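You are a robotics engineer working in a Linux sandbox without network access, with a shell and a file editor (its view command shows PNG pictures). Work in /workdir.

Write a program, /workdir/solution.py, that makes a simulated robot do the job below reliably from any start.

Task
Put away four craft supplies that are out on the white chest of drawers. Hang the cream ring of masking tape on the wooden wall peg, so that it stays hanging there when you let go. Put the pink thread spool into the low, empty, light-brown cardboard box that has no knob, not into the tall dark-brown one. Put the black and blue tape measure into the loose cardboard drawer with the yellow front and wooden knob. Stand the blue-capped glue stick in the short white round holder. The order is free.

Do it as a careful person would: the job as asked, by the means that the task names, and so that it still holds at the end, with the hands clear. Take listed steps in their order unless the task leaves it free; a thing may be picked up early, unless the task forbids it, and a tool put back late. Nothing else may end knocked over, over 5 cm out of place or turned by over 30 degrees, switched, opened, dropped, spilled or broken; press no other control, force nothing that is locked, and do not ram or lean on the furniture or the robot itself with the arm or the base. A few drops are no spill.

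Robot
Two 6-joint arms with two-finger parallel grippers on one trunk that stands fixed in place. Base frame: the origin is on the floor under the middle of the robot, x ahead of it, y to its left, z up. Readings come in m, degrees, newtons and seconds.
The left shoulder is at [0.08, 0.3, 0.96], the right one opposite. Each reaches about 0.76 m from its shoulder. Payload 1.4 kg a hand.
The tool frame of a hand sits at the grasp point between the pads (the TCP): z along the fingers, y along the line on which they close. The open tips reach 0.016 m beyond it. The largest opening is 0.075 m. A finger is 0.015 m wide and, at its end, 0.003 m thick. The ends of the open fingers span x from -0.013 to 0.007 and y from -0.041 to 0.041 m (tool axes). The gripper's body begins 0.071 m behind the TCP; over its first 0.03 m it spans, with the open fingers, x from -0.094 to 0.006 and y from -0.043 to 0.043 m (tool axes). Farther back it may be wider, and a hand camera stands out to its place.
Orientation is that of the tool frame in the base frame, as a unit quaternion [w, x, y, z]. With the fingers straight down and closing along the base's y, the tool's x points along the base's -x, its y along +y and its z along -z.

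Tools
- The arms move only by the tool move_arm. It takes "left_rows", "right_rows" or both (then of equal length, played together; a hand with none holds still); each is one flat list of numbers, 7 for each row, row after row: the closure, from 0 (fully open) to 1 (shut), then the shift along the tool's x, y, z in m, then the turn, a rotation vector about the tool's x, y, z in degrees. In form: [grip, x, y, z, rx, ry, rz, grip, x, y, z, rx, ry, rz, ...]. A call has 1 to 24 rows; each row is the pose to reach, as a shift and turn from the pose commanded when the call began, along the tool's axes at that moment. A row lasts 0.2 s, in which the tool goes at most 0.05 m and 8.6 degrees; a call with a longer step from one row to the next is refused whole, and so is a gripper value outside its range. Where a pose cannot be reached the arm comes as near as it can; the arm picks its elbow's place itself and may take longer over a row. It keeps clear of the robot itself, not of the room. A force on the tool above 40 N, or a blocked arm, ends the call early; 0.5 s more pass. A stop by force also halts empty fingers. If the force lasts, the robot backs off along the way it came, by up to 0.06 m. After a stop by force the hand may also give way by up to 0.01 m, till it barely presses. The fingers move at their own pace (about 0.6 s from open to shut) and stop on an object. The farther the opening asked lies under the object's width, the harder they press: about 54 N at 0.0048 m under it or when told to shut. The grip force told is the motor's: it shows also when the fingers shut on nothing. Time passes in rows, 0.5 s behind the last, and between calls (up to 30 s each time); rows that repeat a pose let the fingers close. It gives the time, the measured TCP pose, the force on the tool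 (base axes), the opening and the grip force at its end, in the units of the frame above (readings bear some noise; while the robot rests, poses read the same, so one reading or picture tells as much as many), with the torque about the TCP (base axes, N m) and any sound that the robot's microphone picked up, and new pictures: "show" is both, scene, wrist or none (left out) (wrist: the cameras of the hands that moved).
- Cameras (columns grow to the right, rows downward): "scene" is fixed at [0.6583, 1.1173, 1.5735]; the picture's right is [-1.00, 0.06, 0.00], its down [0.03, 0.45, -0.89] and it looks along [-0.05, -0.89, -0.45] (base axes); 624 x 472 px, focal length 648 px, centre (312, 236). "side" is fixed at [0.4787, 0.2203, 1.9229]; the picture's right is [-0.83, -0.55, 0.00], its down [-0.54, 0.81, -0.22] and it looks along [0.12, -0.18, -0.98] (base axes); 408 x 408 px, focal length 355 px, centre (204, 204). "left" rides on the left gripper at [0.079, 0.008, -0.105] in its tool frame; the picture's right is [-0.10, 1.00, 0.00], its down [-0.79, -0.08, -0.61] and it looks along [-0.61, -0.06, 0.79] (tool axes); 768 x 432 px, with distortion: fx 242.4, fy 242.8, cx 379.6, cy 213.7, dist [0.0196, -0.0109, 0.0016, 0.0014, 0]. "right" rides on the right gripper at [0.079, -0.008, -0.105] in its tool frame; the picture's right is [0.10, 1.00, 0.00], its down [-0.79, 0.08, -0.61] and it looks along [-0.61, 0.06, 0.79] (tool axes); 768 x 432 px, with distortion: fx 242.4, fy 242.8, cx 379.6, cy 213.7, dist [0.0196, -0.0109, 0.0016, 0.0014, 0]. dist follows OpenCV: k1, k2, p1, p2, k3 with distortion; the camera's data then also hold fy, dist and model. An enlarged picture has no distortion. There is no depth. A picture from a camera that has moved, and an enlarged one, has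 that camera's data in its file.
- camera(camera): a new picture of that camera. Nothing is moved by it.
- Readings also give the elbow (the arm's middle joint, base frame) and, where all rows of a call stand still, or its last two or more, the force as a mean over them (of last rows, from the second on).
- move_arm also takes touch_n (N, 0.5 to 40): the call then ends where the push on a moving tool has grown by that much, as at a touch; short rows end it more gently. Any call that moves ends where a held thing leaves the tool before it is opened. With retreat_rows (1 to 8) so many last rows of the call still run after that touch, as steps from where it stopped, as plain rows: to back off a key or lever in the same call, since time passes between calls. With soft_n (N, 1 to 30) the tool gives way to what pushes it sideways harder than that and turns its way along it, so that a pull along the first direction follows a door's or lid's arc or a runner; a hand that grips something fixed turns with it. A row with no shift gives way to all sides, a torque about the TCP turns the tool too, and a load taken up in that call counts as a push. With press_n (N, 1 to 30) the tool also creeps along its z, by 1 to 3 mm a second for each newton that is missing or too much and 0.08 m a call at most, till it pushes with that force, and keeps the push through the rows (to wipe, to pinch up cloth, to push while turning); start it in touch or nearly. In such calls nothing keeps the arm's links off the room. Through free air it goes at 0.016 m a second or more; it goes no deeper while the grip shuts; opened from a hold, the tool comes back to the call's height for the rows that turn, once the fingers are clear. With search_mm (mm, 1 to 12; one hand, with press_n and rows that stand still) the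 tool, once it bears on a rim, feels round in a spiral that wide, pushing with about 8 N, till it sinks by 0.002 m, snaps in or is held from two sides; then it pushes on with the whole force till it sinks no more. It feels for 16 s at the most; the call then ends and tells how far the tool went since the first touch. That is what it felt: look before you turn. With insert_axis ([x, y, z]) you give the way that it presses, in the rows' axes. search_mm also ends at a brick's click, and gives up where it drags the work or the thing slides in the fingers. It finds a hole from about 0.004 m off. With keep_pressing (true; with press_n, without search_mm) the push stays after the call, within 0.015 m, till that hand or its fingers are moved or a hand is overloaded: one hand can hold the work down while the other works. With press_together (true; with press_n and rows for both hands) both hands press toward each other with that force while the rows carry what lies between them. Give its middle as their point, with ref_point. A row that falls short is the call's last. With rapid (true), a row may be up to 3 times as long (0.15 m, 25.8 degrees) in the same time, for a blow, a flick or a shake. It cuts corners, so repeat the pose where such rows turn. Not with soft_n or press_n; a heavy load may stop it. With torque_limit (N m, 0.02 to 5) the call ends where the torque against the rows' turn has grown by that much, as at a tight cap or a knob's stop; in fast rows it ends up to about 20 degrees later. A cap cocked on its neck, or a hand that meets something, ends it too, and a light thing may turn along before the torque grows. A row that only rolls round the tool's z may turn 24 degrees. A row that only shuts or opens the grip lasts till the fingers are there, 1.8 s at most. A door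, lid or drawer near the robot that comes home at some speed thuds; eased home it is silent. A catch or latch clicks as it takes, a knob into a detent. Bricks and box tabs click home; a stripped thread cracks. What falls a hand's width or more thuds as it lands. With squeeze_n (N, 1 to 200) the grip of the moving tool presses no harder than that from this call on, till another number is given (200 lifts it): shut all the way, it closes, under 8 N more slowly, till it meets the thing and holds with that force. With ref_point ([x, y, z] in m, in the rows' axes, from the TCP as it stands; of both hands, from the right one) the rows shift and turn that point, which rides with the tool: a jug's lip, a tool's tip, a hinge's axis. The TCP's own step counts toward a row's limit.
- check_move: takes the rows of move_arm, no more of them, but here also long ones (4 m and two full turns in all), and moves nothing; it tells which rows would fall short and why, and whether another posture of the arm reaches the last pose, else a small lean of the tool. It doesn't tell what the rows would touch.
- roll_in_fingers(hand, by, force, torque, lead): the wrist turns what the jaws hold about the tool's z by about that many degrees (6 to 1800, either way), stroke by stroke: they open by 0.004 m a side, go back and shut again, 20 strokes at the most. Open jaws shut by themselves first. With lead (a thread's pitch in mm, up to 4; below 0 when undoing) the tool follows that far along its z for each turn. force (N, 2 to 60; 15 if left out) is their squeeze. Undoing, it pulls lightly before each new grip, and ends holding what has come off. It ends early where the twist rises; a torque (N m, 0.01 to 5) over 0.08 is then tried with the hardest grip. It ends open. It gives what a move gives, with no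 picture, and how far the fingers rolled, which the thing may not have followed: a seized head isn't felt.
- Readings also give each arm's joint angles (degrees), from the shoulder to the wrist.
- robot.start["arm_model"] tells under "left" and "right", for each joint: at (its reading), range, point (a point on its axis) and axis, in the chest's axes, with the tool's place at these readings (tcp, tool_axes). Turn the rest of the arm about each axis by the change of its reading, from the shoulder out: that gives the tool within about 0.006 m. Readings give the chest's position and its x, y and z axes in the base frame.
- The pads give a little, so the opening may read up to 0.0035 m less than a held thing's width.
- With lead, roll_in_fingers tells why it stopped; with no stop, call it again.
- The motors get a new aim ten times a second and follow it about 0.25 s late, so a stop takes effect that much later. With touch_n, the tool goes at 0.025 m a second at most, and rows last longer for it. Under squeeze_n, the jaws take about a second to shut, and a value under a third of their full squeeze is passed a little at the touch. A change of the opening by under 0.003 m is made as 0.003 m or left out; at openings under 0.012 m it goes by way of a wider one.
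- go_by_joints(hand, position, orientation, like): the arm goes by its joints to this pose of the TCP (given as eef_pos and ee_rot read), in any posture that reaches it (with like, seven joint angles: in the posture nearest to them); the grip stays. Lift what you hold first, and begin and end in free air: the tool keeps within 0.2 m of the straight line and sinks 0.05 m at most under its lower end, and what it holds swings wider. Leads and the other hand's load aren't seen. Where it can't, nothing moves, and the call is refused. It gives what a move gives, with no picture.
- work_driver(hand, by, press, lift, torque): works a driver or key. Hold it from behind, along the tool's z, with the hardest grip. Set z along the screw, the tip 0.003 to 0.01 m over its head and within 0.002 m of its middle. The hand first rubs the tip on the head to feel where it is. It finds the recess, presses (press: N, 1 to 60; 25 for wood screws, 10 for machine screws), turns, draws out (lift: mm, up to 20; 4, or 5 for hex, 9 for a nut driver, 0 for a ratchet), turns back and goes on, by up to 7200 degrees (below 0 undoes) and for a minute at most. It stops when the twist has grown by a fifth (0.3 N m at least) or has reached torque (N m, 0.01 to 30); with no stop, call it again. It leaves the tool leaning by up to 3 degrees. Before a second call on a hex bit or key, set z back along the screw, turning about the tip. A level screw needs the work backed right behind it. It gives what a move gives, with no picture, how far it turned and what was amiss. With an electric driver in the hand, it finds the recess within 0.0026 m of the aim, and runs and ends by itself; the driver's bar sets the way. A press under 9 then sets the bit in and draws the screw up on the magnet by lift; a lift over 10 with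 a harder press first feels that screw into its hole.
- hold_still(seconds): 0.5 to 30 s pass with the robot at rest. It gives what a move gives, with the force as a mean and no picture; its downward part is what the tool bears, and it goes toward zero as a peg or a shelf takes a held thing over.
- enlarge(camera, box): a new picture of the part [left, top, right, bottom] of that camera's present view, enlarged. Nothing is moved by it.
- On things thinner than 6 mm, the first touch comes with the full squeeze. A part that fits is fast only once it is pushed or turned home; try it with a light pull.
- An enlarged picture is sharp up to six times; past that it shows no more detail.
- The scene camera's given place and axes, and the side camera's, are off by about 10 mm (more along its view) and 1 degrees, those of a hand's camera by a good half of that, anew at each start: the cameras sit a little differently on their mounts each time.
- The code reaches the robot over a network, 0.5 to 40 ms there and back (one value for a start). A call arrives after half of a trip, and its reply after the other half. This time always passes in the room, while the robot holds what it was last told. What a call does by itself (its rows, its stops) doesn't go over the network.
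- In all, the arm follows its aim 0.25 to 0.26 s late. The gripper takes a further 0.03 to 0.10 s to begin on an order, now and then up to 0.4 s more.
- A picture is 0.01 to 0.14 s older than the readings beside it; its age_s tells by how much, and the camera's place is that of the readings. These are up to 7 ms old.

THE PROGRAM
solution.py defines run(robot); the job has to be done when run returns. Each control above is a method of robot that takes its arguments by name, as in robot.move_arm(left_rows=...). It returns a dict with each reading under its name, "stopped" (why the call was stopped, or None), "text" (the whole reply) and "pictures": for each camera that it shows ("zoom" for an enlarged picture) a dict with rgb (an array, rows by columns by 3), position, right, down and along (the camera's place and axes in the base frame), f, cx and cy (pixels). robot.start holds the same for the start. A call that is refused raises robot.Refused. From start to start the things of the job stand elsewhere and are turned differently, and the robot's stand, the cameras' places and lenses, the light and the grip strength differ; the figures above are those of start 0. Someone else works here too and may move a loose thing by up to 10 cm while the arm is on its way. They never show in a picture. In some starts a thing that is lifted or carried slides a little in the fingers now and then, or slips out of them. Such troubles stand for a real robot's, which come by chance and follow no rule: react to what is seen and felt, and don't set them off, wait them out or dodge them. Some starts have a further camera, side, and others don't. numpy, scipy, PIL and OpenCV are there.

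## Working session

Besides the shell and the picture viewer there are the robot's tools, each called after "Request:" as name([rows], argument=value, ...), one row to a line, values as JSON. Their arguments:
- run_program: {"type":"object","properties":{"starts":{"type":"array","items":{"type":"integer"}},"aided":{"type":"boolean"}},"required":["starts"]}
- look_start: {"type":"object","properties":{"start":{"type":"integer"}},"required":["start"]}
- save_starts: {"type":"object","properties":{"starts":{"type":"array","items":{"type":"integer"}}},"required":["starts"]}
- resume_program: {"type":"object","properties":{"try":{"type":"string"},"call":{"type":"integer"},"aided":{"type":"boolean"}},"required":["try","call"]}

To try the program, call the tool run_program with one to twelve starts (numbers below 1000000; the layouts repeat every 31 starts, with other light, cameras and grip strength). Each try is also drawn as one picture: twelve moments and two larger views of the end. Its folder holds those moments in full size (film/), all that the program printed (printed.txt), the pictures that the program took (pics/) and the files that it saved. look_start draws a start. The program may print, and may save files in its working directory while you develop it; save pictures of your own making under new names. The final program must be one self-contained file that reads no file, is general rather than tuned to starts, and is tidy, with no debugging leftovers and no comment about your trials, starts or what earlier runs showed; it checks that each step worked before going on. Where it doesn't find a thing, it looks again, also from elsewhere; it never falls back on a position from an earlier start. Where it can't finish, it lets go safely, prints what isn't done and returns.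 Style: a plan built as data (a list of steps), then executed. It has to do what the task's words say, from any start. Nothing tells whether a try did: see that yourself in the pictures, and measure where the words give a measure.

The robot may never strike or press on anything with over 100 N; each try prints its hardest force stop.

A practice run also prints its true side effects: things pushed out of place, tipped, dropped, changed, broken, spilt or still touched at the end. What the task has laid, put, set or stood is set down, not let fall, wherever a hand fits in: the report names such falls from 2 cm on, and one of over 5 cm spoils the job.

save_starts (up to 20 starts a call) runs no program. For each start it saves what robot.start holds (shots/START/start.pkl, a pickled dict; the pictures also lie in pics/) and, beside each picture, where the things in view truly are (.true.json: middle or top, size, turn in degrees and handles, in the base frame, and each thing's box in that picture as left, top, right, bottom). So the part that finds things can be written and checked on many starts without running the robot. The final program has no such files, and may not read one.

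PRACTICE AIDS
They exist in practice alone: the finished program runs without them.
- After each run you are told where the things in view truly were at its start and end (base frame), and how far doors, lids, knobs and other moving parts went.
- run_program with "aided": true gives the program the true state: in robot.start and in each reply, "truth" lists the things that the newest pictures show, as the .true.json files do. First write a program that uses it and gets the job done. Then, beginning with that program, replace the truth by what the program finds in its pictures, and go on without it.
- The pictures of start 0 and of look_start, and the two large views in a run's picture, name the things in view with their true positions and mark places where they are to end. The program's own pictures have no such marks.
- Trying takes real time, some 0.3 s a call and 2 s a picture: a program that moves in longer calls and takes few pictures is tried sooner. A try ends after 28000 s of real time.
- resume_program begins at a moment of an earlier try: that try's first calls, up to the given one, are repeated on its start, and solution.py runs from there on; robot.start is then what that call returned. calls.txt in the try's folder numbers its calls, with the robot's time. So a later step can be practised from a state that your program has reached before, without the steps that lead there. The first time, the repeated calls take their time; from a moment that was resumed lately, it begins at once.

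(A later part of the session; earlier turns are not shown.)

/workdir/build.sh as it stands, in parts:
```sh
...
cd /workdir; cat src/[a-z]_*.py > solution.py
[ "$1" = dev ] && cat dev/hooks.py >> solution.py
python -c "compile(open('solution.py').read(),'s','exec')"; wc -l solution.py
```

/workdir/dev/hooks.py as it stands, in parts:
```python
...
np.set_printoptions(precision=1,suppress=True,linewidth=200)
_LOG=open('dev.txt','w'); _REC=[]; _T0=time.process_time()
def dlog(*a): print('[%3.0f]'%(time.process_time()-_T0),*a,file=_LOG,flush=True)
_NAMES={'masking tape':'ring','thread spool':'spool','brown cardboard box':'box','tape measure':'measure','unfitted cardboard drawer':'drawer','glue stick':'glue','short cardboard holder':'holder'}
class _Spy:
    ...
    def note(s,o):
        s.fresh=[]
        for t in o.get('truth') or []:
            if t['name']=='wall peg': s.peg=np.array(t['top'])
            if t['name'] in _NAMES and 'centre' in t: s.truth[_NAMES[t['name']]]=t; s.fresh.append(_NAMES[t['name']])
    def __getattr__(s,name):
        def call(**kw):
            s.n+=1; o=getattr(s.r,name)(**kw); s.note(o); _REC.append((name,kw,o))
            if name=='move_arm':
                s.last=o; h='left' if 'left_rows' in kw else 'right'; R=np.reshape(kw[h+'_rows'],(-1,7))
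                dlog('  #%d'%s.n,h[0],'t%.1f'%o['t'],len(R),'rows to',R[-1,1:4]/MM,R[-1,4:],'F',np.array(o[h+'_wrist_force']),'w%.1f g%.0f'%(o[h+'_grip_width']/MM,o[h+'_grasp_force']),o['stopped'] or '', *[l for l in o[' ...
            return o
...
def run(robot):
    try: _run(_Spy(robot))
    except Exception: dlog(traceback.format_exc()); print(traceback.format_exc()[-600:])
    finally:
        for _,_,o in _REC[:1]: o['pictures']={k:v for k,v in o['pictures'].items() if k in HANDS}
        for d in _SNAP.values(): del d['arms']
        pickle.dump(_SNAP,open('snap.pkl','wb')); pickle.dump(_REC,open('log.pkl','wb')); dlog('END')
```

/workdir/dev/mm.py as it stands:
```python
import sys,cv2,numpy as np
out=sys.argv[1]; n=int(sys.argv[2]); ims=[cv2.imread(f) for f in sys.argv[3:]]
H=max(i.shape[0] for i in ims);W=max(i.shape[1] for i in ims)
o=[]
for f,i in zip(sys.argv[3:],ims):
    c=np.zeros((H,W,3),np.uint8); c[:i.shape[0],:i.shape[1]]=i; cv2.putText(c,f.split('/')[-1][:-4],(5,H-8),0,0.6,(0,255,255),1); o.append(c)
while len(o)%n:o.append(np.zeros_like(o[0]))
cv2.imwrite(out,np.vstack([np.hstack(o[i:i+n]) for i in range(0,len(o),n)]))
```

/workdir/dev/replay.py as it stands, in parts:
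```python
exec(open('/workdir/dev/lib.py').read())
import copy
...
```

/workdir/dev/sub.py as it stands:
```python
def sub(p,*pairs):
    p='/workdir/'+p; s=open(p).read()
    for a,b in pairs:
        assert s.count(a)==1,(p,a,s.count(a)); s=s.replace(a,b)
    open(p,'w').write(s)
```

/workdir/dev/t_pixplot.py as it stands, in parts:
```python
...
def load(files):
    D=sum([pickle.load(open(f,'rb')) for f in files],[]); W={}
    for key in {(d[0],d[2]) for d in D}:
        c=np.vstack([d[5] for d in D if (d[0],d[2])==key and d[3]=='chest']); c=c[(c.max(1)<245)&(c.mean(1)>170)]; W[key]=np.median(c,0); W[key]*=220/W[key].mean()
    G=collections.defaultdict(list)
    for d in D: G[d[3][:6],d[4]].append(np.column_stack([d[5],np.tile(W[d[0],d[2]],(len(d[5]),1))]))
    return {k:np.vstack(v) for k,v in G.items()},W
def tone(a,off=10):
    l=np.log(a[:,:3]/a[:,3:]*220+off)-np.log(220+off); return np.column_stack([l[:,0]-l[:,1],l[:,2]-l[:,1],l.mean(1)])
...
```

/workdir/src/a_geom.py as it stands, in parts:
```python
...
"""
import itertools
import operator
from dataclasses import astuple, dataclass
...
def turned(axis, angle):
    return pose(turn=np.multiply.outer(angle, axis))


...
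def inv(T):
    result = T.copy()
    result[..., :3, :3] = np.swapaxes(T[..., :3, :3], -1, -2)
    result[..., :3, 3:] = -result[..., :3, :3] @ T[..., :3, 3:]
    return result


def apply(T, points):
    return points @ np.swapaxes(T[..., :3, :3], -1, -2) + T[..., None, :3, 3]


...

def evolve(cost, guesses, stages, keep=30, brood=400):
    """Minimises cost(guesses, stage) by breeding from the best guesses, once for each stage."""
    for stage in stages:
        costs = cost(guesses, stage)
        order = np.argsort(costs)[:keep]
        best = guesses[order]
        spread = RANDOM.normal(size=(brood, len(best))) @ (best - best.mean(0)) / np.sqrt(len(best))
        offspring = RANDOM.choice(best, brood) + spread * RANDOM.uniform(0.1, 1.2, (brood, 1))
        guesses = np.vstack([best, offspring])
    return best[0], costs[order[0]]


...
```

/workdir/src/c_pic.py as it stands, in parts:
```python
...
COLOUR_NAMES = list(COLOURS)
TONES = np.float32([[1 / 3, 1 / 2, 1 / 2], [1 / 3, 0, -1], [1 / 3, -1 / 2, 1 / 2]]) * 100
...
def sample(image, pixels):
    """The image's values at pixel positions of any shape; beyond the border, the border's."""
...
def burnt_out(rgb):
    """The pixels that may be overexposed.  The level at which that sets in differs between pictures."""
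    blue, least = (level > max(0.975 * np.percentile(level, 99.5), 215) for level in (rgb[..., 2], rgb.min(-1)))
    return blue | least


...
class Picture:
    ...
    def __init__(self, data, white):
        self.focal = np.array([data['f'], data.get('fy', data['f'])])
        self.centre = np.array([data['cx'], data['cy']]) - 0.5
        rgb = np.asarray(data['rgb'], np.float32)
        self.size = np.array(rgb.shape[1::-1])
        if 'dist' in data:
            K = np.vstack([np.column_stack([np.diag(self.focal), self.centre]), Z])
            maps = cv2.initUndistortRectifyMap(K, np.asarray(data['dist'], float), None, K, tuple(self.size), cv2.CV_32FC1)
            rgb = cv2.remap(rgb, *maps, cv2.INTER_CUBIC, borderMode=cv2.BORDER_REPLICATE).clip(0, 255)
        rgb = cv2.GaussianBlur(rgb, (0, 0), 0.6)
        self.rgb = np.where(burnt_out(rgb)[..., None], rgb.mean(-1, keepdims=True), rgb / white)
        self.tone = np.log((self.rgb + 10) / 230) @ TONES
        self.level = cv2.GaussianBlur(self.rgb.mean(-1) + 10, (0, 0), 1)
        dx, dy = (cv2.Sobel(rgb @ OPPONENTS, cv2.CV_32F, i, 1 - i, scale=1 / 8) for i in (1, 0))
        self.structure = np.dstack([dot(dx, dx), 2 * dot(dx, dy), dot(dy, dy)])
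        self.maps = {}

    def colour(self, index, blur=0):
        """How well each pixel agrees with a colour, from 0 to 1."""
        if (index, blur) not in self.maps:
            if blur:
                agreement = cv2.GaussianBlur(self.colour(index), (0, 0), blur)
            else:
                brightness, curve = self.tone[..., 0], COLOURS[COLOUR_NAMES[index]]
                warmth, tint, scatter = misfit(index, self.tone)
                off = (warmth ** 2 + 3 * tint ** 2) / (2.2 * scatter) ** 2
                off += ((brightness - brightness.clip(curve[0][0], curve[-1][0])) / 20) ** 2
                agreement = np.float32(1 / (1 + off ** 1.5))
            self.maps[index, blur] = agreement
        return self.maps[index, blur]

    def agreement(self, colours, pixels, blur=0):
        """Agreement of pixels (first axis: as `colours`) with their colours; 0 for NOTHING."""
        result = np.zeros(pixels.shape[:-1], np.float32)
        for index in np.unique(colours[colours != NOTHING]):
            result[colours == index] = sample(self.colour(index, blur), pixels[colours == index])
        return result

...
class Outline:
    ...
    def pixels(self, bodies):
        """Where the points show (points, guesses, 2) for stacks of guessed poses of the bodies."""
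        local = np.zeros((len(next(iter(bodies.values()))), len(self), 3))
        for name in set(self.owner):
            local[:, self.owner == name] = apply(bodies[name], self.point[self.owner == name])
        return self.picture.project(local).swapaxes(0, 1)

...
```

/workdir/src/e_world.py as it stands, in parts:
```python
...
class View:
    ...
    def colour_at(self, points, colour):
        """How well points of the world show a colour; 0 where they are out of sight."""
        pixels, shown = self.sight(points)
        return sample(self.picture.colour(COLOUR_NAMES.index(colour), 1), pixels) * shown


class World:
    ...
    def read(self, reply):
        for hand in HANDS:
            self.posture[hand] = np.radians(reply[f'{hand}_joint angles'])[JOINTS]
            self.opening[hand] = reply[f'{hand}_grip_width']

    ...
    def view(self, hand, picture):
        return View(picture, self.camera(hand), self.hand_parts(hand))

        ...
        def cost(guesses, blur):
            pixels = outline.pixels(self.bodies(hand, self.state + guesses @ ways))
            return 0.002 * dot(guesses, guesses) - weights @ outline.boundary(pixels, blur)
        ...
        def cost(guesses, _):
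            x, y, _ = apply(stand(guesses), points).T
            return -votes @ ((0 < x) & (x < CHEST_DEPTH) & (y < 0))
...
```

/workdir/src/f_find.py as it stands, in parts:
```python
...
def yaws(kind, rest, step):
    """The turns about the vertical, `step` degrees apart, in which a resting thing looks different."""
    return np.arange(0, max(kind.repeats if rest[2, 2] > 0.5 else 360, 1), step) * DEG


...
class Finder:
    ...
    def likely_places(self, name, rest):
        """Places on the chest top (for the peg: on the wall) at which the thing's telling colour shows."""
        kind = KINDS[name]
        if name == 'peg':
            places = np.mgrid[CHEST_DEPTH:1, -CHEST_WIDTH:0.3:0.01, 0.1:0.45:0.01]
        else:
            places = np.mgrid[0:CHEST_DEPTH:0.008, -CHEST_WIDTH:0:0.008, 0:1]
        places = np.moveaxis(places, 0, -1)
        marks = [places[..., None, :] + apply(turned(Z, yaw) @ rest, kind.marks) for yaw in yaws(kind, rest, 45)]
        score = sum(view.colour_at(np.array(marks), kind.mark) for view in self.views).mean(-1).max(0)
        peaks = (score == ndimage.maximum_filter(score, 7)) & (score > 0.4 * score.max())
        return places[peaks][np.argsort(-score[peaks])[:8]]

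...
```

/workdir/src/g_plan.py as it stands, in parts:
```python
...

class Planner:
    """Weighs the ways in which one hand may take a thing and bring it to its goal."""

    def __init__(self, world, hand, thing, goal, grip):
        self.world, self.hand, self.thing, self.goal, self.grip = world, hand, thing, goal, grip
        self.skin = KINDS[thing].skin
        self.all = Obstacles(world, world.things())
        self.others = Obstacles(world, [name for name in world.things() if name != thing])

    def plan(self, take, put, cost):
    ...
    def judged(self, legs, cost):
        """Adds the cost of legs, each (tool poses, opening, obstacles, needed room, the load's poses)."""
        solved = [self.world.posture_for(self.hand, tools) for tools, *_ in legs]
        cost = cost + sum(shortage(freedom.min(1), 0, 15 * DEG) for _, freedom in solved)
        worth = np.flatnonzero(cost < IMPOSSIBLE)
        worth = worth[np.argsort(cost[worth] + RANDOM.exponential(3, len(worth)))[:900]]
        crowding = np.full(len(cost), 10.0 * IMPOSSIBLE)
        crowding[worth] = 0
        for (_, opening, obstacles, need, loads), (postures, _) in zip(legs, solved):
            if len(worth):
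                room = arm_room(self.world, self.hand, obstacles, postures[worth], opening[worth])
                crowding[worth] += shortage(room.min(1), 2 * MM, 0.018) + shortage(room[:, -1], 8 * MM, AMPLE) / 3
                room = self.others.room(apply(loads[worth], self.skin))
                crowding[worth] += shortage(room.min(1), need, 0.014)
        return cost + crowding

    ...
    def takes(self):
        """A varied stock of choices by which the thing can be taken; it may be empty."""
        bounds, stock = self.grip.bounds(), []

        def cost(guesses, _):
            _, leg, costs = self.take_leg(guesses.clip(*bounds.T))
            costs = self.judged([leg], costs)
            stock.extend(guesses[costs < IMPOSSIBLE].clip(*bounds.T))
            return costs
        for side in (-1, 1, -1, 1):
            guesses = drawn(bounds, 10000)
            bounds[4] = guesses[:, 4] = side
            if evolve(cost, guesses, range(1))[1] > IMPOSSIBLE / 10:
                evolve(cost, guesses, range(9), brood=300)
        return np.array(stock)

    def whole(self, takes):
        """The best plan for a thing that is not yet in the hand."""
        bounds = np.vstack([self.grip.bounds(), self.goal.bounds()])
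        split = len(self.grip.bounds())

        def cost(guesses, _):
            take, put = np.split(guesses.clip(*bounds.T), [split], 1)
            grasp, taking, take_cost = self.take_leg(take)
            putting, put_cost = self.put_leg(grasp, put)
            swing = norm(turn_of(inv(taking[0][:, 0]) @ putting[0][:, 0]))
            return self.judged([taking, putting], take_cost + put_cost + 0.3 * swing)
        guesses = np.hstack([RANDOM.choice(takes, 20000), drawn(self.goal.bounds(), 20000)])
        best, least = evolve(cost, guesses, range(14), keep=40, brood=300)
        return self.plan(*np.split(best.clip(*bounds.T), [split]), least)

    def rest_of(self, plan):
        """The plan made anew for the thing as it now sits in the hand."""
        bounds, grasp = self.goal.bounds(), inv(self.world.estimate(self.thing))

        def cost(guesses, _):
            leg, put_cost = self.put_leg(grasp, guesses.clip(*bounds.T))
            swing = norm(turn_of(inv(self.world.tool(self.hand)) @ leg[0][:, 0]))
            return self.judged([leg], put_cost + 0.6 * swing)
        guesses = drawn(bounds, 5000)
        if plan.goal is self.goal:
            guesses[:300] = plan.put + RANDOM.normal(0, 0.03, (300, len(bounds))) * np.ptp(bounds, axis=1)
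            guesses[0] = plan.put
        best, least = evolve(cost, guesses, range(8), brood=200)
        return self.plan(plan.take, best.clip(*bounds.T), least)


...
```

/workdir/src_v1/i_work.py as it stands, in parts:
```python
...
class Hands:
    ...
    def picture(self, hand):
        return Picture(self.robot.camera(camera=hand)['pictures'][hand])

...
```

```bash
cd /workdir; for s in 115 107; do ls -la runs/011_start$s runs/011_start$s/pics | head -40; cat runs/011_start$s/printed.txt; tail -5 runs/011_start$s/dev.txt | cut -c1-200; tail -4 runs/011_start$s/calls.txt | cut -c1-200; done; free -m; ps aux --sort=-rss | head -5 | cut -c1-200
```

```text
runs/011_start115:
total 1276
drwxr-xr-x  4 agent agent    4096 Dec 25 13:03 .
drwxr-xr-x 43 agent agent    4096 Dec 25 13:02 ..
-rw-r--r--  1 agent agent     319 Jan  1  1970 calls.txt
-rw-r--r--  1 agent agent    1615 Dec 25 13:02 dev.txt
drwxr-xr-x  2 agent agent    4096 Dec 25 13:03 film
-rw-r--r--  1 agent agent 1191878 Jan  1  1970 film.png
drwxr-xr-x  2 agent agent    4096 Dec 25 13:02 pics
-rw-r--r--  1 agent agent       0 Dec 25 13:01 printed.txt
-rw-r--r--  1 agent agent   89213 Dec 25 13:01 solution.py

runs/011_start115/pics:
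total 3468
drwxr-xr-x 2 agent agent   4096 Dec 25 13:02 .
drwxr-xr-x 4 agent agent   4096 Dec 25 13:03 ..
-rw-r--r-- 1 agent agent    277 Jan  1  1970 000_left.json
-rw-r--r-- 1 agent agent 440328 Jan  1  1970 000_left.png
-rw-r--r-- 1 agent agent    277 Jan  1  1970 000_right.json
-rw-r--r-- 1 agent agent 478070 Jan  1  1970 000_right.png
-rw-r--r-- 1 agent agent    198 Jan  1  1970 000_scene.json
-rw-r--r-- 1 agent agent 430989 Jan  1  1970 000_scene.png
-rw-r--r-- 1 agent agent    197 Jan  1  1970 000_side.json
-rw-r--r-- 1 agent agent 280750 Jan  1  1970 000_side.png
-rw-r--r-- 1 agent agent    274 Jan  1  1970 007_left.json
-rw-r--r-- 1 agent agent 441090 Jan  1  1970 007_left.png
-rw-r--r-- 1 agent agent    280 Jan  1  1970 011_left.json
-rw-r--r-- 1 agent agent 461670 Jan  1  1970 011_left.png
-rw-r--r-- 1 agent agent    277 Jan  1  1970 016_right.json
-rw-r--r-- 1 agent agent 483684 Jan  1  1970 016_right.png
-rw-r--r-- 1 agent agent    280 Jan  1  1970 020_right.json
-rw-r--r-- 1 agent agent 476066 Jan  1  1970 020_right.png
[  0]   #18 r t36.6 3 rows to [ 9.4 -2.8  4. ] [-0.1  0.8  9. ] F [0.4 0.2 0.9] w75.1 g0 
[  5]    put peg [440.6  77.  264.5] tilt 0 ()
[  5]    put glue [ 133.2 -268.4   48.7] tilt 0 ()
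[  5]    put tumbler [374.9 -80.4  65. ] tilt 0 ()
[  5]    put ring [208.9 -96.5  12.5] tilt 0 ()
15 30.1 s move_arm
16 30.1 s camera
17 35.5 s move_arm
18 36.6 s move_arm
runs/011_start107:
total 1332
drwxr-xr-x  4 agent agent    4096 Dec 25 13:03 .
drwxr-xr-x 43 agent agent    4096 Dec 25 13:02 ..
-rw-r--r--  1 agent agent     321 Jan  1  1970 calls.txt
-rw-r--r--  1 agent agent    2407 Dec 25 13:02 dev.txt
drwxr-xr-x  2 agent agent    4096 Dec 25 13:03 film
-rw-r--r--  1 agent agent 1245246 Jan  1  1970 film.png
drwxr-xr-x  2 agent agent    4096 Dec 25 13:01 pics
-rw-r--r--  1 agent agent       0 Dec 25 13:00 printed.txt
-rw-r--r--  1 agent agent   89213 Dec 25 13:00 solution.py

runs/011_start107/pics:
total 3324
drwxr-xr-x 2 agent agent   4096 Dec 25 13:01 .
drwxr-xr-x 4 agent agent   4096 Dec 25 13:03 ..
-rw-r--r-- 1 agent agent    275 Jan  1  1970 000_left.json
-rw-r--r-- 1 agent agent 486396 Jan  1  1970 000_left.png
-rw-r--r-- 1 agent agent    278 Jan  1  1970 000_right.json
-rw-r--r-- 1 agent agent 393010 Jan  1  1970 000_right.png
-rw-r--r-- 1 agent agent    194 Jan  1  1970 000_scene.json
-rw-r--r-- 1 agent agent 414336 Jan  1  1970 000_scene.png
-rw-r--r-- 1 agent agent    198 Jan  1  1970 000_side.json
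-rw-r--r-- 1 agent agent 261975 Jan  1  1970 000_side.png
-rw-r--r-- 1 agent agent    276 Jan  1  1970 007_left.json
-rw-r--r-- 1 agent agent 493216 Jan  1  1970 007_left.png
-rw-r--r-- 1 agent agent    278 Jan  1  1970 011_left.json
-rw-r--r-- 1 agent agent 507554 Jan  1  1970 011_left.png
-rw-r--r-- 1 agent agent    276 Jan  1  1970 016_right.json
-rw-r--r-- 1 agent agent 404393 Jan  1  1970 016_right.png
-rw-r--r-- 1 agent agent    280 Jan  1  1970 020_right.json
-rw-r--r-- 1 agent agent 390720 Jan  1  1970 020_right.png
[ 18]    put box [ 250.6 -347.    25. ] tilt 0 ()
[ 18]    put measure [ 71.6 -49.3  33.3] tilt 0 ()
[ 18]    put stamp [ 209.6 -496.3   40. ] tilt 0 ()
[ 24]    put spool [ 153.6 -249.3   20. ] tilt 0 ()
[ 27] BEARINGS missing set() [array([100.4,  98.7, 100.9], dtype=float32), array([102.9,  98.8,  98.3], dtype=float32)] spool[ 153.7 -249.6   -0.1] glue[  52.7 -298.7   -0. ] measure[ 71.2 -49.5   0.1
15 30.7 s move_arm
16 30.7 s camera
17 36.1 s move_arm
18 37.2 s move_arm
               total        used        free      shared  buff/cache   available
Mem:            3984         354        3112          13         743        3630
Swap:              0           0           0
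USER       PID %CPU %MEM    VSZ   RSS TTY      STAT START   TIME COMMAND
root         1  0.3  0.3  65492 13420 ?        S<Ll 09:24   0:45 /process_api --firecracker-init --addr 0.0.0.0:2024 --max-ws-buffer-size 32768 --block-local-connections --log-vsock-port 5002 --contro
agent     5177  0.0  0.1   7112  4212 ?        R    13:11   0:00 ps aux --sort=-rss
agent     5179  0.0  0.0   7696  3412 ?        S    13:11   0:00 cut -c1-200
```

```bash
cd /workdir; export OMP_NUM_THREADS=1 OPENBLAS_NUM_THREADS=1; grep -n "\.colour(\|\.rgb\|\.maps" src/*.py dev/hooks.py dev/lib.py; cat > /tmp/e.py <<'EOF'
exec(open('/workdir/dev/sub.py').read())
sub('src/a_geom.py',('''def evolve(cost, guesses, stages, keep=30, brood=400):
    """Minimises cost(guesses, stage) by breeding from the best guesses, once for each stage."""
    for stage in stages:
        costs = cost(guesses, stage)
''','''def evolve(cost, guesses, stages, keep=30, brood=400, batch=150):
    """Minimises cost(guesses, stage) by breeding from the best guesses, once for each stage."""
    for stage in stages:
        costs = np.concatenate([cost(guesses[i:i + batch], stage) for i in range(0, len(guesses), batch)])
'''))
sub('src/c_pic.py',('''    def colour(self, index, blur=0):
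        """How well each pixel agrees with a colour, from 0 to 1."""
        if (index, blur) not in self.maps:
            if blur:
                agreement = cv2.GaussianBlur(self.colour(index), (0, 0), blur)
            else:
''','''    def colour_map(self, index, blur):
        """How well pixels agree with a colour, from 0 to 255; of a blurred map every blur-th is kept."""
        if (index, blur) not in self.maps:
            if blur:
                agreement = cv2.GaussianBlur(self.colour_map(index, 0), (0, 0), blur)[::blur, ::blur]
            else:
'''),('''                agreement = np.float32(1 / (1 + off ** 1.5))
            self.maps[index, blur] = agreement
        return self.maps[index, blur]
''','''                agreement = 255 / (1 + off ** 1.5) + 0.5
            self.maps[index, blur] = agreement.astype(np.uint8)
        return self.maps[index, blur]

    def colour(self, index, pixels, blur):
        """How well pixels agree with a colour, from 0 to 1."""
        return sample(self.colour_map(index, blur), pixels / max(blur, 1)) / np.float32(255)
'''),('sample(self.colour(index, blur), pixels[colours == index])','self.colour(index, pixels[colours == index], blur)'),
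('''        self.rgb = np.where(burnt_out(rgb)[..., None], rgb.mean(-1, keepdims=True), rgb / white)
        self.tone = np.log((self.rgb + 10) / 230) @ TONES
        self.level = cv2.GaussianBlur(self.rgb.mean(-1) + 10, (0, 0), 1)
''','''        balanced = np.where(burnt_out(rgb)[..., None], rgb.mean(-1, keepdims=True), rgb / white) + 10
        self.tone = np.log(balanced / 230) @ TONES
        self.level = cv2.GaussianBlur(balanced.mean(-1), (0, 0), 1)
'''))
sub('src/e_world.py',('sample(self.picture.colour(COLOUR_NAMES.index(colour), 1), pixels)','self.picture.colour(COLOUR_NAMES.index(colour), pixels, 1)'))
sub('src/f_find.py',('''        marks = [places[..., None, :] + apply(turned(Z, yaw) @ rest, kind.marks) for yaw in yaws(kind, rest, 45)]
        score = sum(view.colour_at(np.array(marks), kind.mark) for view in self.views).mean(-1).max(0)
''','''        marks = (places[..., None, :] + apply(turned(Z, yaw) @ rest, kind.marks) for yaw in yaws(kind, rest, 45))
        score = np.max([sum(view.colour_at(points, kind.mark) for view in self.views).mean(-1) for points in marks], 0)
'''))
sub('src/g_plan.py',('len(worth)))[:900]]','len(worth)))[:350]]'),
('''class Planner:
''','''evolve_plans = functools.partial(evolve, batch=3000)


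class Planner:
'''),('if evolve(cost, guesses, range(1))','if evolve_plans(cost, guesses, range(1))'),('evolve(cost, guesses, range(9), brood=300)','evolve_plans(cost, guesses, range(9), brood=300)'),
('evolve(cost, guesses, range(14)','evolve_plans(cost, guesses, range(14)'),('evolve(cost, guesses, range(8), brood=200)','evolve_plans(cost, guesses, range(8), brood=200)'))
sub('src/a_geom.py',('import itertools\n','import functools\nimport itertools\n'))
sub('dev/hooks.py',('def dlog(','Picture.rgb=property(lambda s:np.exp(s.tone@np.linalg.inv(TONES))*230-10)\ndef dlog('),
("o=getattr(s.r,name)(**kw); s.note(o); _REC.append((name,kw,o))","o=getattr(s.r,name)(**kw); s.note(o); _REC.append(None); pickle.dump((name,kw,o),_PK)"),
("_REC=[];","_REC=[]; _PK=open('log.tmp','wb');"),
("pickle.dump(_SNAP,open('snap.pkl','wb')); pickle.dump(_REC,open('log.pkl','wb')); dlog('END')","pickle.dump(_SNAP,open('snap.pkl','wb')); import resource,os; dlog('END peak MB',resource.getrusage(resource.RUSAGE_SELF).ru_maxrss//1024); _PK.close(); f=open('log.tmp','rb'); pickle.dump(_REC[:1]+[pickle.load(f) for _ in _REC[1:]],open('log.pkl','wb')); os.remove('log.tmp')"))
open('/workdir/dev/lib.py','a').write("Picture.rgb=property(lambda s:np.exp(s.tone@np.linalg.inv(TONES))*230-10)\n")
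EOF
python /tmp/e.py; python dev/t_mem.py; du -sh runs; df -h /workdir | tail -1
```

```text
src/c_pic.py:78:        self.rgb = np.where(burnt_out(rgb)[..., None], rgb.mean(-1, keepdims=True), rgb / white)
src/c_pic.py:79:        self.tone = np.log((self.rgb + 10) / 230) @ TONES
src/c_pic.py:80:        self.level = cv2.GaussianBlur(self.rgb.mean(-1) + 10, (0, 0), 1)
src/c_pic.py:83:        self.maps = {}
src/c_pic.py:87:        if (index, blur) not in self.maps:
src/c_pic.py:89:                agreement = cv2.GaussianBlur(self.colour(index), (0, 0), blur)
src/c_pic.py:96:            self.maps[index, blur] = agreement
src/c_pic.py:97:        return self.maps[index, blur]
src/c_pic.py:103:            result[colours == index] = sample(self.colour(index, blur), pixels[colours == index])
src/e_world.py:44:        return sample(self.picture.colour(COLOUR_NAMES.index(colour), 1), pixels) * shown
dev/hooks.py:31:    im=np.ascontiguousarray(p.rgb[:,:,::-1].clip(0,255).astype(np.uint8)); o=Outline(p,B,[n for n in B if n!='palm'])
dev/lib.py:17:    im=cv2.resize(pic.rgb[:,:,::-1].clip(0,255).astype(np.uint8),None,fx=scale,fy=scale,interpolation=cv2.INTER_CUBIC) if im is None else im
import 85
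survey 210 {'leftover_cast': 10, 'base': 74, 'find_chest': 52, 'aligned': 28, 'likely_places': 22, 'settled': 17}
plan 210 {'leftover_cast': 10, 'base': 74, 'find_chest': 52, 'aligned': 28, 'likely_places': 22, 'settled': 17, 'takes': 52, 'whole': 71}
3.3G	runs
/dev/vda        252G  5.2G   76G   7% /
```

```bash
cd /workdir; sed -n '/BEARINGS/,$p' runs/011_start96/dev.txt | cut -c1-210 | head -135
```

```text
[ 28] BEARINGS missing set() [array([100. , 100.4,  99.7], dtype=float32), array([ 96.4, 100.6, 103. ], dtype=float32)] spool[ 298.  -240.9   -0.1] glue[  32.1 -391.7    0.1] measure[ 85.6 -52.3   0.3] ring[212
[ 37] PLAN measure drawer left 1.0 [-8.   0.  47.3] pitch -30 gap 17 lean 0 [-0.1 -0.   0.   0. ]
[ 37] ROUTE left room 30
[ 38]   #19 l t69.9 13 rows to [ -93.7 -176.4  184.7] [28.4  1.6 52.2] F [-5.8  1.3 -1.9] w75.0 g0 
[ 39] LOOK #20 spo 0.6/0.27 glu 0.7/0.35 mea 0.6/0.50 rin 0.9/0.33 tum 0.8/0.42 hol 0.3/0.11 tal 0.4/0.51 dra 0.6/0.24 box 0.6/0.29 sta 0.8/0.20
[ 39]   #21 l t73.2 3 rows to [0. 0. 0.] [0. 0. 0.] F [-3.7  1.  -1.8] w65.0 g0 
[ 39]   #22 l t74.6 4 rows to [-0.6 -3.1  4.4] [0.8 0.  0.4] F [-0.5  0.8  0.7] w65.0 g0 
[ 39]    off [1.4 1.  4. ] [-0.2 -0.6  0.2]
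[ 39]   #23 l t76.3 6 rows to [19.3 -2.5 36.6] [ 0.4  0.4 -0. ] F [-0.1  0.1  2.2] w65.0 g0 
[ 39]   #24 l t77.6 4 rows to [ 2.1  0.8 -0.1] [-0.2  0.  -0.2] F [-3.   0.8  0. ] w65.0 g0 
[ 39]   #25 l t78.9 4 rows to [-2.1  1.8 -3.3] [-0.3 -0.3 -0. ] F [-3.5  0.8 -1.5] w65.0 g0 
[ 39]    off [-1.8  0.3 -4. ] [ 0.1  0.5 -0.1]
[ 41] LOOK #26 glu 0.3/0.07 mea 0.8/0.37 rin 0.8/0.33 tum 0.7/0.40 dra 0.5/0.24 box 0.5/0.30 sta 0.8/0.19
[ 41]   #27 l t82.4 8 rows to [15.2  2.8 29.7] [-0.5 -0.4 -0.1] F [-0.9  0.1  1.7] w65.0 g0 
[ 41]   #28 l t84.0 5 rows to [ 6.8 -0.8  3. ] [ 0.4  0.9 -0.6] F [ 0.3 -0.4  1.7] w65.0 g0 
[ 41]    off [ 0. -0. -1.] [-0.  -0.1 -0.1]
[ 41] LOOK #29 mea 0.7/0.36 rin 0.7/0.33 tum 0.6/0.34 dra 0.4/0.28 box 0.4/0.28 sta 0.6/0.23
[ 41]    off [-0.2 -0.7 -1.3] [ 0.1 -0.1 -0.2]
[ 41]   #30 l t87.6 6 rows to [0. 0. 0.] [0. 0. 0.] F [ 0.4 -0.4  1.1] w31.8 g31 
[ 41]    put measure [10.8 -0.1  9.7] tilt 150 ('left',)
[ 41]   #31 l t90.6 8 rows to [-35.7   2.  -67.7] [ 0.1 -0.1 -0.1] F [ 1.1 -0.1  0.1] w0.0 g40 stopped in row 7 (left hand): the held thing left the tool; the commanded pose is now the measured one
[ 41] SETBACK the measure has left the fingers
[ 41]    off [-0.7 -0.2 -9.7] [ 0.5  1.4 -0. ]
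[ 41]   #32 l t92.3 3 rows to [0. 0. 0.] [0. 0. 0.] F [ 0.4 -0.9  0. ] w75.0 g0 
[ 43]    put measure [ 80.5 -53.6  33.3] tilt 0 ()
[ 44] LOOK #33 spo 0.4/0.35 glu 0.5/0.18 mea 0.5/0.38 rin 0.9/0.40 tum 0.7/0.42 hol 0.3/0.15 dra 0.6/0.28 box 0.6/0.29 sta 0.8/0.21
[ 51] PLAN measure drawer left 1.0 [-8.  0. 48.] pitch -34 gap 18 lean 0 [ 0.2 -0.5  0.   0. ]
[ 51] ROUTE left room 30
[ 51]   #34 l t103.5 5 rows to [-3.7 -4.7 -8.7] [-2.8 -5.3 -2.6] F [ 4.8 -1.2  0.5] w75.0 g0 
[ 52] LOOK #35 spo 0.5/0.27 glu 0.8/0.42 mea 0.6/0.48 rin 0.8/0.29 tum 0.8/0.40 hol 0.3/0.20 tal 0.4/0.44 dra 0.6/0.26 box 0.6/0.28 sta 0.8/0.19
[ 52]   #36 l t106.0 3 rows to [0. 0. 0.] [0. 0. 0.] F [ 1.6 -0.7 -1. ] w68.0 g0 
[ 52]    off [-0.3  0.1 -3.6] [0.6 0.5 0.9]
[ 52]   #37 l t107.5 5 rows to [17.2 -0.1 29.3] [ 0.4 -0.7  0.7] F [ 0.7 -0.4  2.3] w68.0 g0 
[ 52]   #38 l t108.8 4 rows to [6.8 0.2 6.9] [0.7 1.1 0.1] F [-2.3 -1.2  0.1] w68.0 g0 
[ 52]   #39 l t110.1 4 rows to [-2.6  1.1 -2.3] [-0.3 -0.1 -0.1] F [-0.2 -0.4 -0.7] w68.0 g0 
[ 52]    off [-1.2  0.1 -3.1] [ 0.   0.4 -0.3]
[ 53] LOOK #40 glu 0.6/0.31 mea 0.7/0.35 rin 0.8/0.33 tum 0.6/0.39 dra 0.5/0.31 box 0.5/0.29 sta 0.8/0.25
[ 53]   #41 l t112.9 8 rows to [18.6  1.4 29.2] [-0.3 -0.1 -0.2] F [ 0.1 -0.5  2.9] w68.0 g0 
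[ 53]   #42 l t114.2 4 rows to [ 5.2 -0.8  2.8] [ 0.2  0.3 -0.3] F [ 0.2 -0.2  1. ] w68.0 g0 
[ 53]    off [ 0.9 -0.8 -0.2] [-0.  -0.1  0.1]
[ 54] LOOK #43 spo 0.3/0.24 mea 0.7/0.35 rin 0.7/0.33 tum 0.5/0.27 dra 0.4/0.00(-25 30 1|0/0) box 0.4/0.24 sta 0.4/0.31
[ 54]    off [ 1.4 -1.4 -0.2] [ 0.1 -0.1  0.1]
[ 54]   #44 l t117.6 6 rows to [0. 0. 0.] [0. 0. 0.] F [-0.5 -0.1  1.5] w31.8 g30 
[ 54]    put measure [13.4 -0.   9.5] tilt 146 ('left',)
[ 54]   #45 l t120.6 8 rows to [-41.   -0.1 -63.8] [-0.  -0.1  0.2] F [ 0.9 -1.   1.2] w0.0 g39 stopped in row 8 (left hand): the held thing left the tool; the commanded pose is now the measured one
[ 54] SETBACK the measure has left the fingers
[ 54]    off [-1.   2.9 -8.8] [0.4 1.1 0.2]
[ 54]   #46 l t122.3 3 rows to [0. 0. 0.] [0. 0. 0.] F [ 0.9 -0.4  0.9] w75.0 g0 
[ 55]    put drawer [  86.3 -189.9   27.5] tilt 0 ()
[ 56]    put measure [ 77.7 -65.4  33.2] tilt 0 ()
[ 56] LOOK #47 spo 0.5/0.28 glu 0.8/0.38 mea 0.7/0.30 rin 0.8/0.33 tum 0.7/0.43 tal 0.4/0.50 dra 0.5/0.33 box 0.5/0.29 sta 0.8/0.20
[ 63] PLAN measure drawer left 0.9 [-8.  0. 48.] pitch -35 gap 18 lean 0 [ -0.3   0.8   0.  120.9]
[ 63] ROUTE left room 30
[ 63]   #48 l t132.9 5 rows to [-14.1  -9.   -1.9] [-4.9 -1.6 -5.7] F [ 5.2 -0.9  1.2] w75.0 g0 
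[ 64] LOOK #49 spo 0.4/0.18 glu 0.9/0.45 mea 0.6/0.48 rin 0.9/0.30 tum 0.6/0.41 tal 0.5/0.50 dra 0.6/0.33 box 0.5/0.27
[ 64]   #50 l t135.5 3 rows to [0. 0. 0.] [0. 0. 0.] F [ 5.2 -1.8  1.2] w68.0 g0 
[ 64]   #51 l t136.8 4 rows to [-3.7 -2.3 -2.3] [-0.9 -0.5 -0.9] F [2.2 0.3 0.4] w68.0 g0 
[ 64]    off [-0.4  0.6 -2.1] [0.2 0.2 0.2]
[ 64]   #52 l t138.3 5 rows to [18.1 -0.6 30.5] [ 0.  -0.3  0.2] F [ 0.2 -0.2  1.5] w68.0 g0 
[ 64]   #53 l t139.6 4 rows to [ 7.  -1.2  8. ] [ 0.7  1.3 -0.1] F [ 0.9 -0.1  2.1] w68.0 g0 
[ 64]    off [-0.2  0.4  0.8] [-0.1 -0.3  0.2]
[ 64] LOOK #54 spo 0.4/0.26 glu 0.9/0.46 mea 0.7/0.43 rin 0.8/0.39 tum 0.5/0.39 tal 0.3/0.61 dra 0.5/0.34 box 0.5/0.26
[ 64]   #55 l t142.6 9 rows to [20.7 -0.2 32.2] [0.4 0.3 0.3] F [-0.8  0.3  1.7] w68.0 g0 
[ 64]    off [-0.4 -1.4 -0.7] [0.2 0.4 0.4]
[ 65] LOOK #56 glu 0.9/0.39 mea 0.7/0.37 rin 0.6/0.35 tum 0.4/0.14 tal 0.3/0.59 dra 0.3/0.38 box 0.3/0.20
[ 65]    off [ 0.6 -1.4 -0.6] [0.2 0.4 0.4]
[ 65]   #57 l t145.9 6 rows to [0. 0. 0.] [0. 0. 0.] F [-1.   1.   1.1] w31.8 g31 
[ 65]    put measure [12.7  0.1  9.4] tilt 146 ('left',)
[ 65]   #58 l t148.5 8 rows to [-40.6   1.1 -65.5] [-0.4 -0.4 -0.3] F [-0.8  0.2  0.5] w0.0 g0 stopped in row 7 (left hand): the held thing left the tool; the commanded pose is now the measured one
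[ 65] SETBACK the measure has left the fingers
[ 65]   #59 l t149.9 4 rows to [ -8.5  -0.4 -12. ] [-0.6 -1.5  0.2] F [ 0.1  0.  -2.5] w0.0 g0 
[ 65]    off [ 0.5  1.3 -7.4] [ 0.4  1.1 -0. ]
[ 65]   #60 l t151.4 3 rows to [0. 0. 0.] [0. 0. 0.] F [ 0.8 -0.8 -0.4] w74.7 g0 
[ 66]    put measure [ 70.2 -62.8  33.2] tilt 0 ()
[ 66] LOOK #61 spo 0.4/0.14 glu 0.9/0.45 mea 0.3/0.33 rin 0.9/0.31 tum 0.6/0.41 tal 0.5/0.49 dra 0.6/0.31 box 0.5/0.31
[ 72] PLAN measure drawer left 0.9 [-0.9  0.  47.4] pitch -28 gap 17 lean 0 [  0.    0.4   0.  127.9]
[ 72] ROUTE left room 30
[ 72]   #62 l t160.1 5 rows to [  9.4  -3.6 -13.9] [-2.9  5.8 -3.6] F [-1.1  0.9 -2. ] w74.7 g0 
[ 73] LOOK #63 spo 0.3/0.14 glu 0.9/0.44 mea 0.7/0.49 rin 0.8/0.27 tum 0.4/0.27 tal 0.5/0.41 dra 0.6/0.30 box 0.5/0.25
[ 73]   #64 l t162.0 3 rows to [0. 0. 0.] [0. 0. 0.] F [ 2.   0.6 -0.4] w67.8 g0 
[ 73]    off [ 1.  -0.8  0.7] [-0.4 -0.5  2.5]
[ 73]   #65 l t163.7 6 rows to [17.8 -1.  33.7] [1.3 0.6 2.2] F [0.7 0.2 1.4] w67.8 g0 
[ 73]   #66 l t165.0 4 rows to [ 6.4 -1.2  9.5] [0.5 0.5 0.4] F [-1.5 -0.1  1.1] w67.8 g0 
[ 73]    off [ 0.1 -0.4 -0.7] [-0.2 -0.3  0. ]
[ 73] LOOK #67 glu 0.9/0.46 mea 0.8/0.41 rin 0.7/0.39 tum 0.5/0.32 tal 0.5/0.58 dra 0.5/0.34 box 0.5/0.26
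[ 73]   #68 l t168.0 9 rows to [17.9  0.2 32.5] [0.3 0.4 0.2] F [-0.1 -0.4  1.4] w67.8 g0 
[ 73]    off [ 0.5 -0.4 -0.9] [ 0.1 -0.1 -0. ]
[ 74] LOOK #69 glu 0.8/0.20 mea 0.7/0.36 rin 0.6/0.28 tum 0.3/0.07 dra 0.3/0.39 box 0.4/0.23
[ 74]    off [ 0.5 -1.5 -1. ] [ 0.  -0.1 -0. ]
[ 74]   #70 l t171.7 6 rows to [0. 0. 0.] [0. 0. 0.] F [-1.6 -0.7  0.8] w31.8 g30 
[ 74]    put measure [ 5.2 -0.  13.6] tilt 152 ('left',)
[ 74]   #71 l t173.8 8 rows to [-32.9   3.1 -69.7] [-0.4 -0.  -1.1] F [-3.8  2.6 -5.6] w31.8 g30 
[ 74]   #72 l t175.3 5 rows to [-16.    3.8 -17.6] [-1.5 -3.6  0.2] F [ 3.5 -2.  -2.2] w31.8 g31 
[ 74]    off [-0.1  1.   2.3] [-0.   0.2  0.2]
[ 75] LOOK #73 glu 0.9/0.50 *mea 0.7/0.36(-1 -0 -1|1/0) rin 0.9/0.32 tum 0.8/0.44 hol 0.7/0.42 dra 0.4/0.27
[ 76] REPLAN measure drawer 1.1 lean 0 [ 0.   1.1  0.  29.2]
[ 76] ROUTE left room 29
[ 76]   #74 l t179.4 9 rows to [-104.4  -73.7   44.3] [-13.2  -1.2 -23.6] F [-5.9  5.6 -4.8] w31.8 g31 
[ 77] LOOK #75 glu 0.9/0.37 *mea 0.7/0.38(-1 -0 1|1/2) rin 0.9/0.46 tum 0.8/0.46 hol 0.8/0.49 dra 0.4/0.34 peg 0.9/0.38
[ 77]   #76 l t182.0 5 rows to [11.8 -5.4 19.6] [0.1 1.3 0.2] F [ 1.  -1.5 -0.1] w31.8 g31 
[ 77]   #77 l t183.3 4 rows to [3.3 0.1 1.6] [0.2 0.4 0.1] F [ 2.4 -2.2 -1.2] w31.8 g30 
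[ 77]   #78 l t184.6 4 rows to [-3.1 -0.4 -4.2] [ 0.3 -0.4 -0.1] F [-2.   2.6 -3.9] w31.8 g30 
[ 77]    off [-0.5  1.2 -5.7] [0.4 0.5 0.1]
[ 78] LOOK #79 glu 0.8/0.34 *mea 0.7/0.39(-1 -0 1|0/1) rin 0.9/0.49 tum 0.8/0.46 hol 0.8/0.56 dra 0.5/0.42 peg 0.5/0.31
[ 78]   #80 l t187.0 5 rows to [ 8.7 -2.7 20.5] [ 0.3 -0.4  0.3] F [ 2.1 -1.9  0. ] w31.8 g31 
[ 78]   #81 l t188.3 4 rows to [5.6 0.6 5.4] [0.  0.4 0.3] F [ 4.1 -4.  -1.9] w31.8 g31 
[ 78]   #82 l t189.6 4 rows to [-6.7  0.4 -7.9] [ 0.  -0.7  0.1] F [ 0.4 -1.  -4.1] w31.8 g31 
[ 78]    off [-0.5  0.7 -2.1] [0.1 0.4 0.1]
[ 79] LOOK #83 glu 0.7/0.32 *mea 0.7/0.37(-2 -0 2|0/1) rin 0.8/0.59 tum 0.7/0.46 hol 0.8/0.58 dra 0.6/0.40
[ 79]   #84 l t191.8 5 rows to [ 8.7 -1.3 20.2] [-0.  -0.1  0.2] F [ 1.8 -2.1 -0.6] w31.8 g30 
[ 79]   #85 l t193.1 4 rows to [6.8 1.5 7.8] [-0.4  0.9  0.1] F [-7.2  5.7 -5.1] w31.8 g31 
[ 79]    off [-0.7 -1.4  1.2] [-0.2 -0.3 -0.2]
[ 79] LOOK #86 glu 0.6/0.26 *mea 0.5/0.35(-2 -0 2|1/1) rin 0.8/0.63 tum 0.6/0.45 hol 0.7/0.48 dra 0.7/0.40
[ 79]   #87 l t195.6 6 rows to [ 9.2 -0.5 17.5] [-0.1  0.7  0.3] F [-0.5 -0.2 -0.3] w31.8 g31 
[ 79]   #88 l t196.9 4 rows to [ 3.2 -0.6  3.4] [-0.   0.5  0. ] F [-0.3 -0.1  0.2] w31.8 g30 
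[ 79]   #89 l t198.3 4 rows to [ 2.9 -1.1  2.6] [-0.   0.4  0.1] F [-2.1  2.1  0.3] w31.8 g31 
[ 79]    off [ 1.  -0.2  2.8] [-0.1 -0.3 -0.1]
[ 79]    put measure [  95.5 -192.4   38.8] tilt 0 ()
[ 79]   #90 l t200.4 3 rows to [0. 0. 0.] [0. 0. 0.] F [-0.7  0.6 -0.1] w43.7 g0 
[ 79]   #91 l t202.5 8 rows to [-31.6   4.  -67.8] [-0.1  0.4 -0. ] F [-5.1  4.8 -2.7] w43.7 g0 
[ 79]    off [ 3.3 -1.7 -6.6] [-0.3 -0.5 -0.1]
[ 80] LOOK #92 spo 0.3/0.08 glu 0.9/0.36 mea 0.7/0.48(-2 0 3|0/1) rin 0.9/0.49 tum 0.7/0.46 hol 0.7/0.53 tal 0.5/0.48 dra 0.6/0.44 box 0.5/0.34 peg 0.4/0.30
[ 86] PLAN glue holder left 5.4 [ 0.  0. 87.] pitch -69 gap 11 lean 0 [  4.5  -2.8  10.9 187.4]
[ 89] PLAN glue holder right 1.6 [ 0.  0. 87.] pitch -41 gap 18 lean 0 [ 6.2 -1.2  0.2  0. ]
[ 89] ROUTE left room 30
[ 89]   #93 l t215.8 15 rows to [ 201.4  236.7 -218.9] [ -7.2  -2.  -18.8] F [ 1.6 -1.3  2.2] w43.7 g0 
[ 89] ROUTE right room 30
[ 89]   #94 r t217.9 8 rows to [-59.9  91.  126.1] [ 1.3 -7.5  7.2] F [-0.5 -0.1  2.6] w75.0 g0 
[ 90] LOOK #95 spo 0.3/0.12 glu 0.7/0.23 mea 0.4/0.39 rin 0.6/0.58 tum 0.8/0.51 hol 0.7/0.37 tal 0.5/0.33 dra 0.5/0.33 box 0.6/0.39 sta 0.8/0.25 peg 1.0/0.28
[ 90]   #96 r t220.0 3 rows to [0. 0. 0.] [0. 0. 0.] F [ 2.3 -0.3  1.7] w60.0 g0 
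[ 90]    off [-3.3  0.4  2.5] [ 0.   0.3 -0.1]
[ 90]   #97 r t221.7 6 rows to [22.  -1.8 33.6] [-0.1 -0.3 -0.1] F [-0.7  0.7  2.1] w60.0 g0 
[ 90]   #98 r t223.0 4 rows to [ 3.2 -1.7  0.8] [ 0.1  0.3 -0.1] F [0.9 0.9 1.6] w60.0 g0 
[ 90]   #99 r t224.3 4 rows to [-0.8  0.6 -1.8] [-0.2 -0.1 -0.1] F [0.6 0.1 0.3] w60.0 g0 
[ 90]    off [ 0.1  0.6 -2. ] [-0.1  0.1  0. ]
```

```bash
cd /workdir; grep -B2 "left the tool" runs/0{08,10,11}*/dev.txt | cut -c6-190 | sed 's/stopped in/SI/; s/(left hand).*//; s/(right hand).*//'; echo; grep -h "put measure.*'left'\|put measure.*'right'" runs/0{08,10,11}*/dev.txt | cut -c8-70 | tr '\n' ';'; r=runs/011_start96; python dev/mm.py view/a.png 2 $r/look_029.jpg $r/look_033.jpg $r/look_069.jpg $r/look_073.jpg
```

```text
008_start53/dev.txt-[ 25]   #27 l t74.0 6 rows to [0. 0. 0.] [0. 0. 0.] F [-1.4  0.7  0.6] w31.7 g32 
008_start53/dev.txt-[ 25]    put measure [ 0.5 -0.1 19.5] tilt 155 ('left',)
008_start53/dev.txt:[ 25]   #28 l t76.7 8 rows to [-32.4  -3.2 -66.2] [-0.1  0.3 -0.1] F [0.2 0.6 0.1] w0.0 g43 SI row 7 

008_start53/dev.txt-[109]   #165 l t342.7 6 rows to [0. 0. 0.] [0. 0. 0.] F [ 1.9 -0.4  0.4] w17.6 g28 
008_start53/dev.txt-[109]    put ring [ 2.3 47.  11.2] tilt 148 ('left',)
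008_start53/dev.txt:[109]   #166 l t345.0 8 rows to [-33.6  -1.2 -69.7] [-0.  -0.1 -0.1] F [ 0.6 -0.4  0.4] w0.0 g39 SI row 7 

010_start40/dev.txt-[ 94]   #134 l t266.5 6 rows to [0. 0. 0.] [0. 0. 0.] F [-6.8  3.6  0.6] w18.1 g28 
010_start40/dev.txt-[ 94]    put ring [  3.3 -47.   13.4] tilt 152 ('left',)
010_start40/dev.txt:[ 94]   #135 l t268.5 8 rows to [-35.5  -4.  -64. ] [-0.2  0.4 -0.1] F [ 2.  -0.8 -0.3] w0.0 g0 SI row 8 

010_start94/dev.txt-[ 76]   #67 r t176.0 6 rows to [0. 0. 0.] [0. 0. 0.] F [-1.8 -2.9 -0.7] w24.1 g21 
010_start94/dev.txt-[ 76]    put glue [10.5  0.3 34.2] tilt 153 ('right',)
010_start94/dev.txt:[ 76]   #68 r t179.1 8 rows to [-15.8   1.2 -73. ] [ 0.2 -0.5  1.2] F [ 0.   0.3 -1. ] w0.0 g3 SI row 8 

011_start96/dev.txt-[ 41]   #30 l t87.6 6 rows to [0. 0. 0.] [0. 0. 0.] F [ 0.4 -0.4  1.1] w31.8 g31 
011_start96/dev.txt-[ 41]    put measure [10.8 -0.1  9.7] tilt 150 ('left',)
011_start96/dev.txt:[ 41]   #31 l t90.6 8 rows to [-35.7   2.  -67.7] [ 0.1 -0.1 -0.1] F [ 1.1 -0.1  0.1] w0.0 g40 SI row 7 

011_start96/dev.txt-[ 54]   #44 l t117.6 6 rows to [0. 0. 0.] [0. 0. 0.] F [-0.5 -0.1  1.5] w31.8 g30 
011_start96/dev.txt-[ 54]    put measure [13.4 -0.   9.5] tilt 146 ('left',)
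011_start96/dev.txt:[ 54]   #45 l t120.6 8 rows to [-41.   -0.1 -63.8] [-0.  -0.1  0.2] F [ 0.9 -1.   1.2] w0.0 g39 SI row 8 

011_start96/dev.txt-[ 65]   #57 l t145.9 6 rows to [0. 0. 0.] [0. 0. 0.] F [-1.   1.   1.1] w31.8 g31 
011_start96/dev.txt-[ 65]    put measure [12.7  0.1  9.4] tilt 146 ('left',)
011_start96/dev.txt:[ 65]   #58 l t148.5 8 rows to [-40.6   1.1 -65.5] [-0.4 -0.4 -0.3] F [-0.8  0.2  0.5] w0.0 g0 SI row 7 

  put measure [ 9.5 -0.  10.6] tilt 152 ('left',);  put measure [-0.6  0.  15.2] tilt 157 ('left',);  put measure [-7.2  0.  18.8] tilt 172 ('left',);  put measure [-6.9 -0.1 19. ] tilt 163 ('left',);  put measure [ 4.8 -0.  12. ] tilt 161 ('left',);  put measure [ 2.  -0.  14.1] tilt 157 ('left',);  put measure [-1.5 -0.1 18.6] tilt 161 ('left',);  put measure [ 0.5 -0.1 19.5] tilt 155 ('left',);  put measure [ 9.8  0.1 15. ] tilt 155 ('left',);  put measure [ 8.4 -0.1 10.5] tilt 157 ('left',);  put measure [ 5.6 -0.1 11.2] tilt 158 ('left',);  put measure [-5.5 -0.  12.2] tilt 151 ('left',);  put measure [ 6.4 -0.  13.6] tilt 149 ('left',);  put measure [-9.2 -0.1 19.6] tilt 170 ('left',);  put measure [ 0.3 -0.  19.2] tilt 141 ('right',);  put measure [ 1.4  0.  17.4] tilt 172 ('left',);  put measure [-3.7 -0.1 17.2] tilt 147 ('left',);  put measure [ 9.3 -0.  14.5] tilt 159 ('left',);  put measure [11.1  0.  11.8] tilt 150 ('left',);  put measure [-10.3   0.   16.2] tilt 171 ('left',);  put measure [ 6.9 -0.1  9.6] tilt 155 ('left',);  put measure [-5.  -0.1 12.6] tilt 166 ('left',);  put measure [11.8  0.  12.3] tilt 149 ('left',);  put measure [10.8 -0.1  9.7] tilt 150 ('left',);  put measure [13.4 -0.   9.5] tilt 146 ('left',);  put measure [12.7  0.1  9.4] tilt 146 ('left',);  put measure [ 5.2 -0.  13.6] tilt 152 ('left',);
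```

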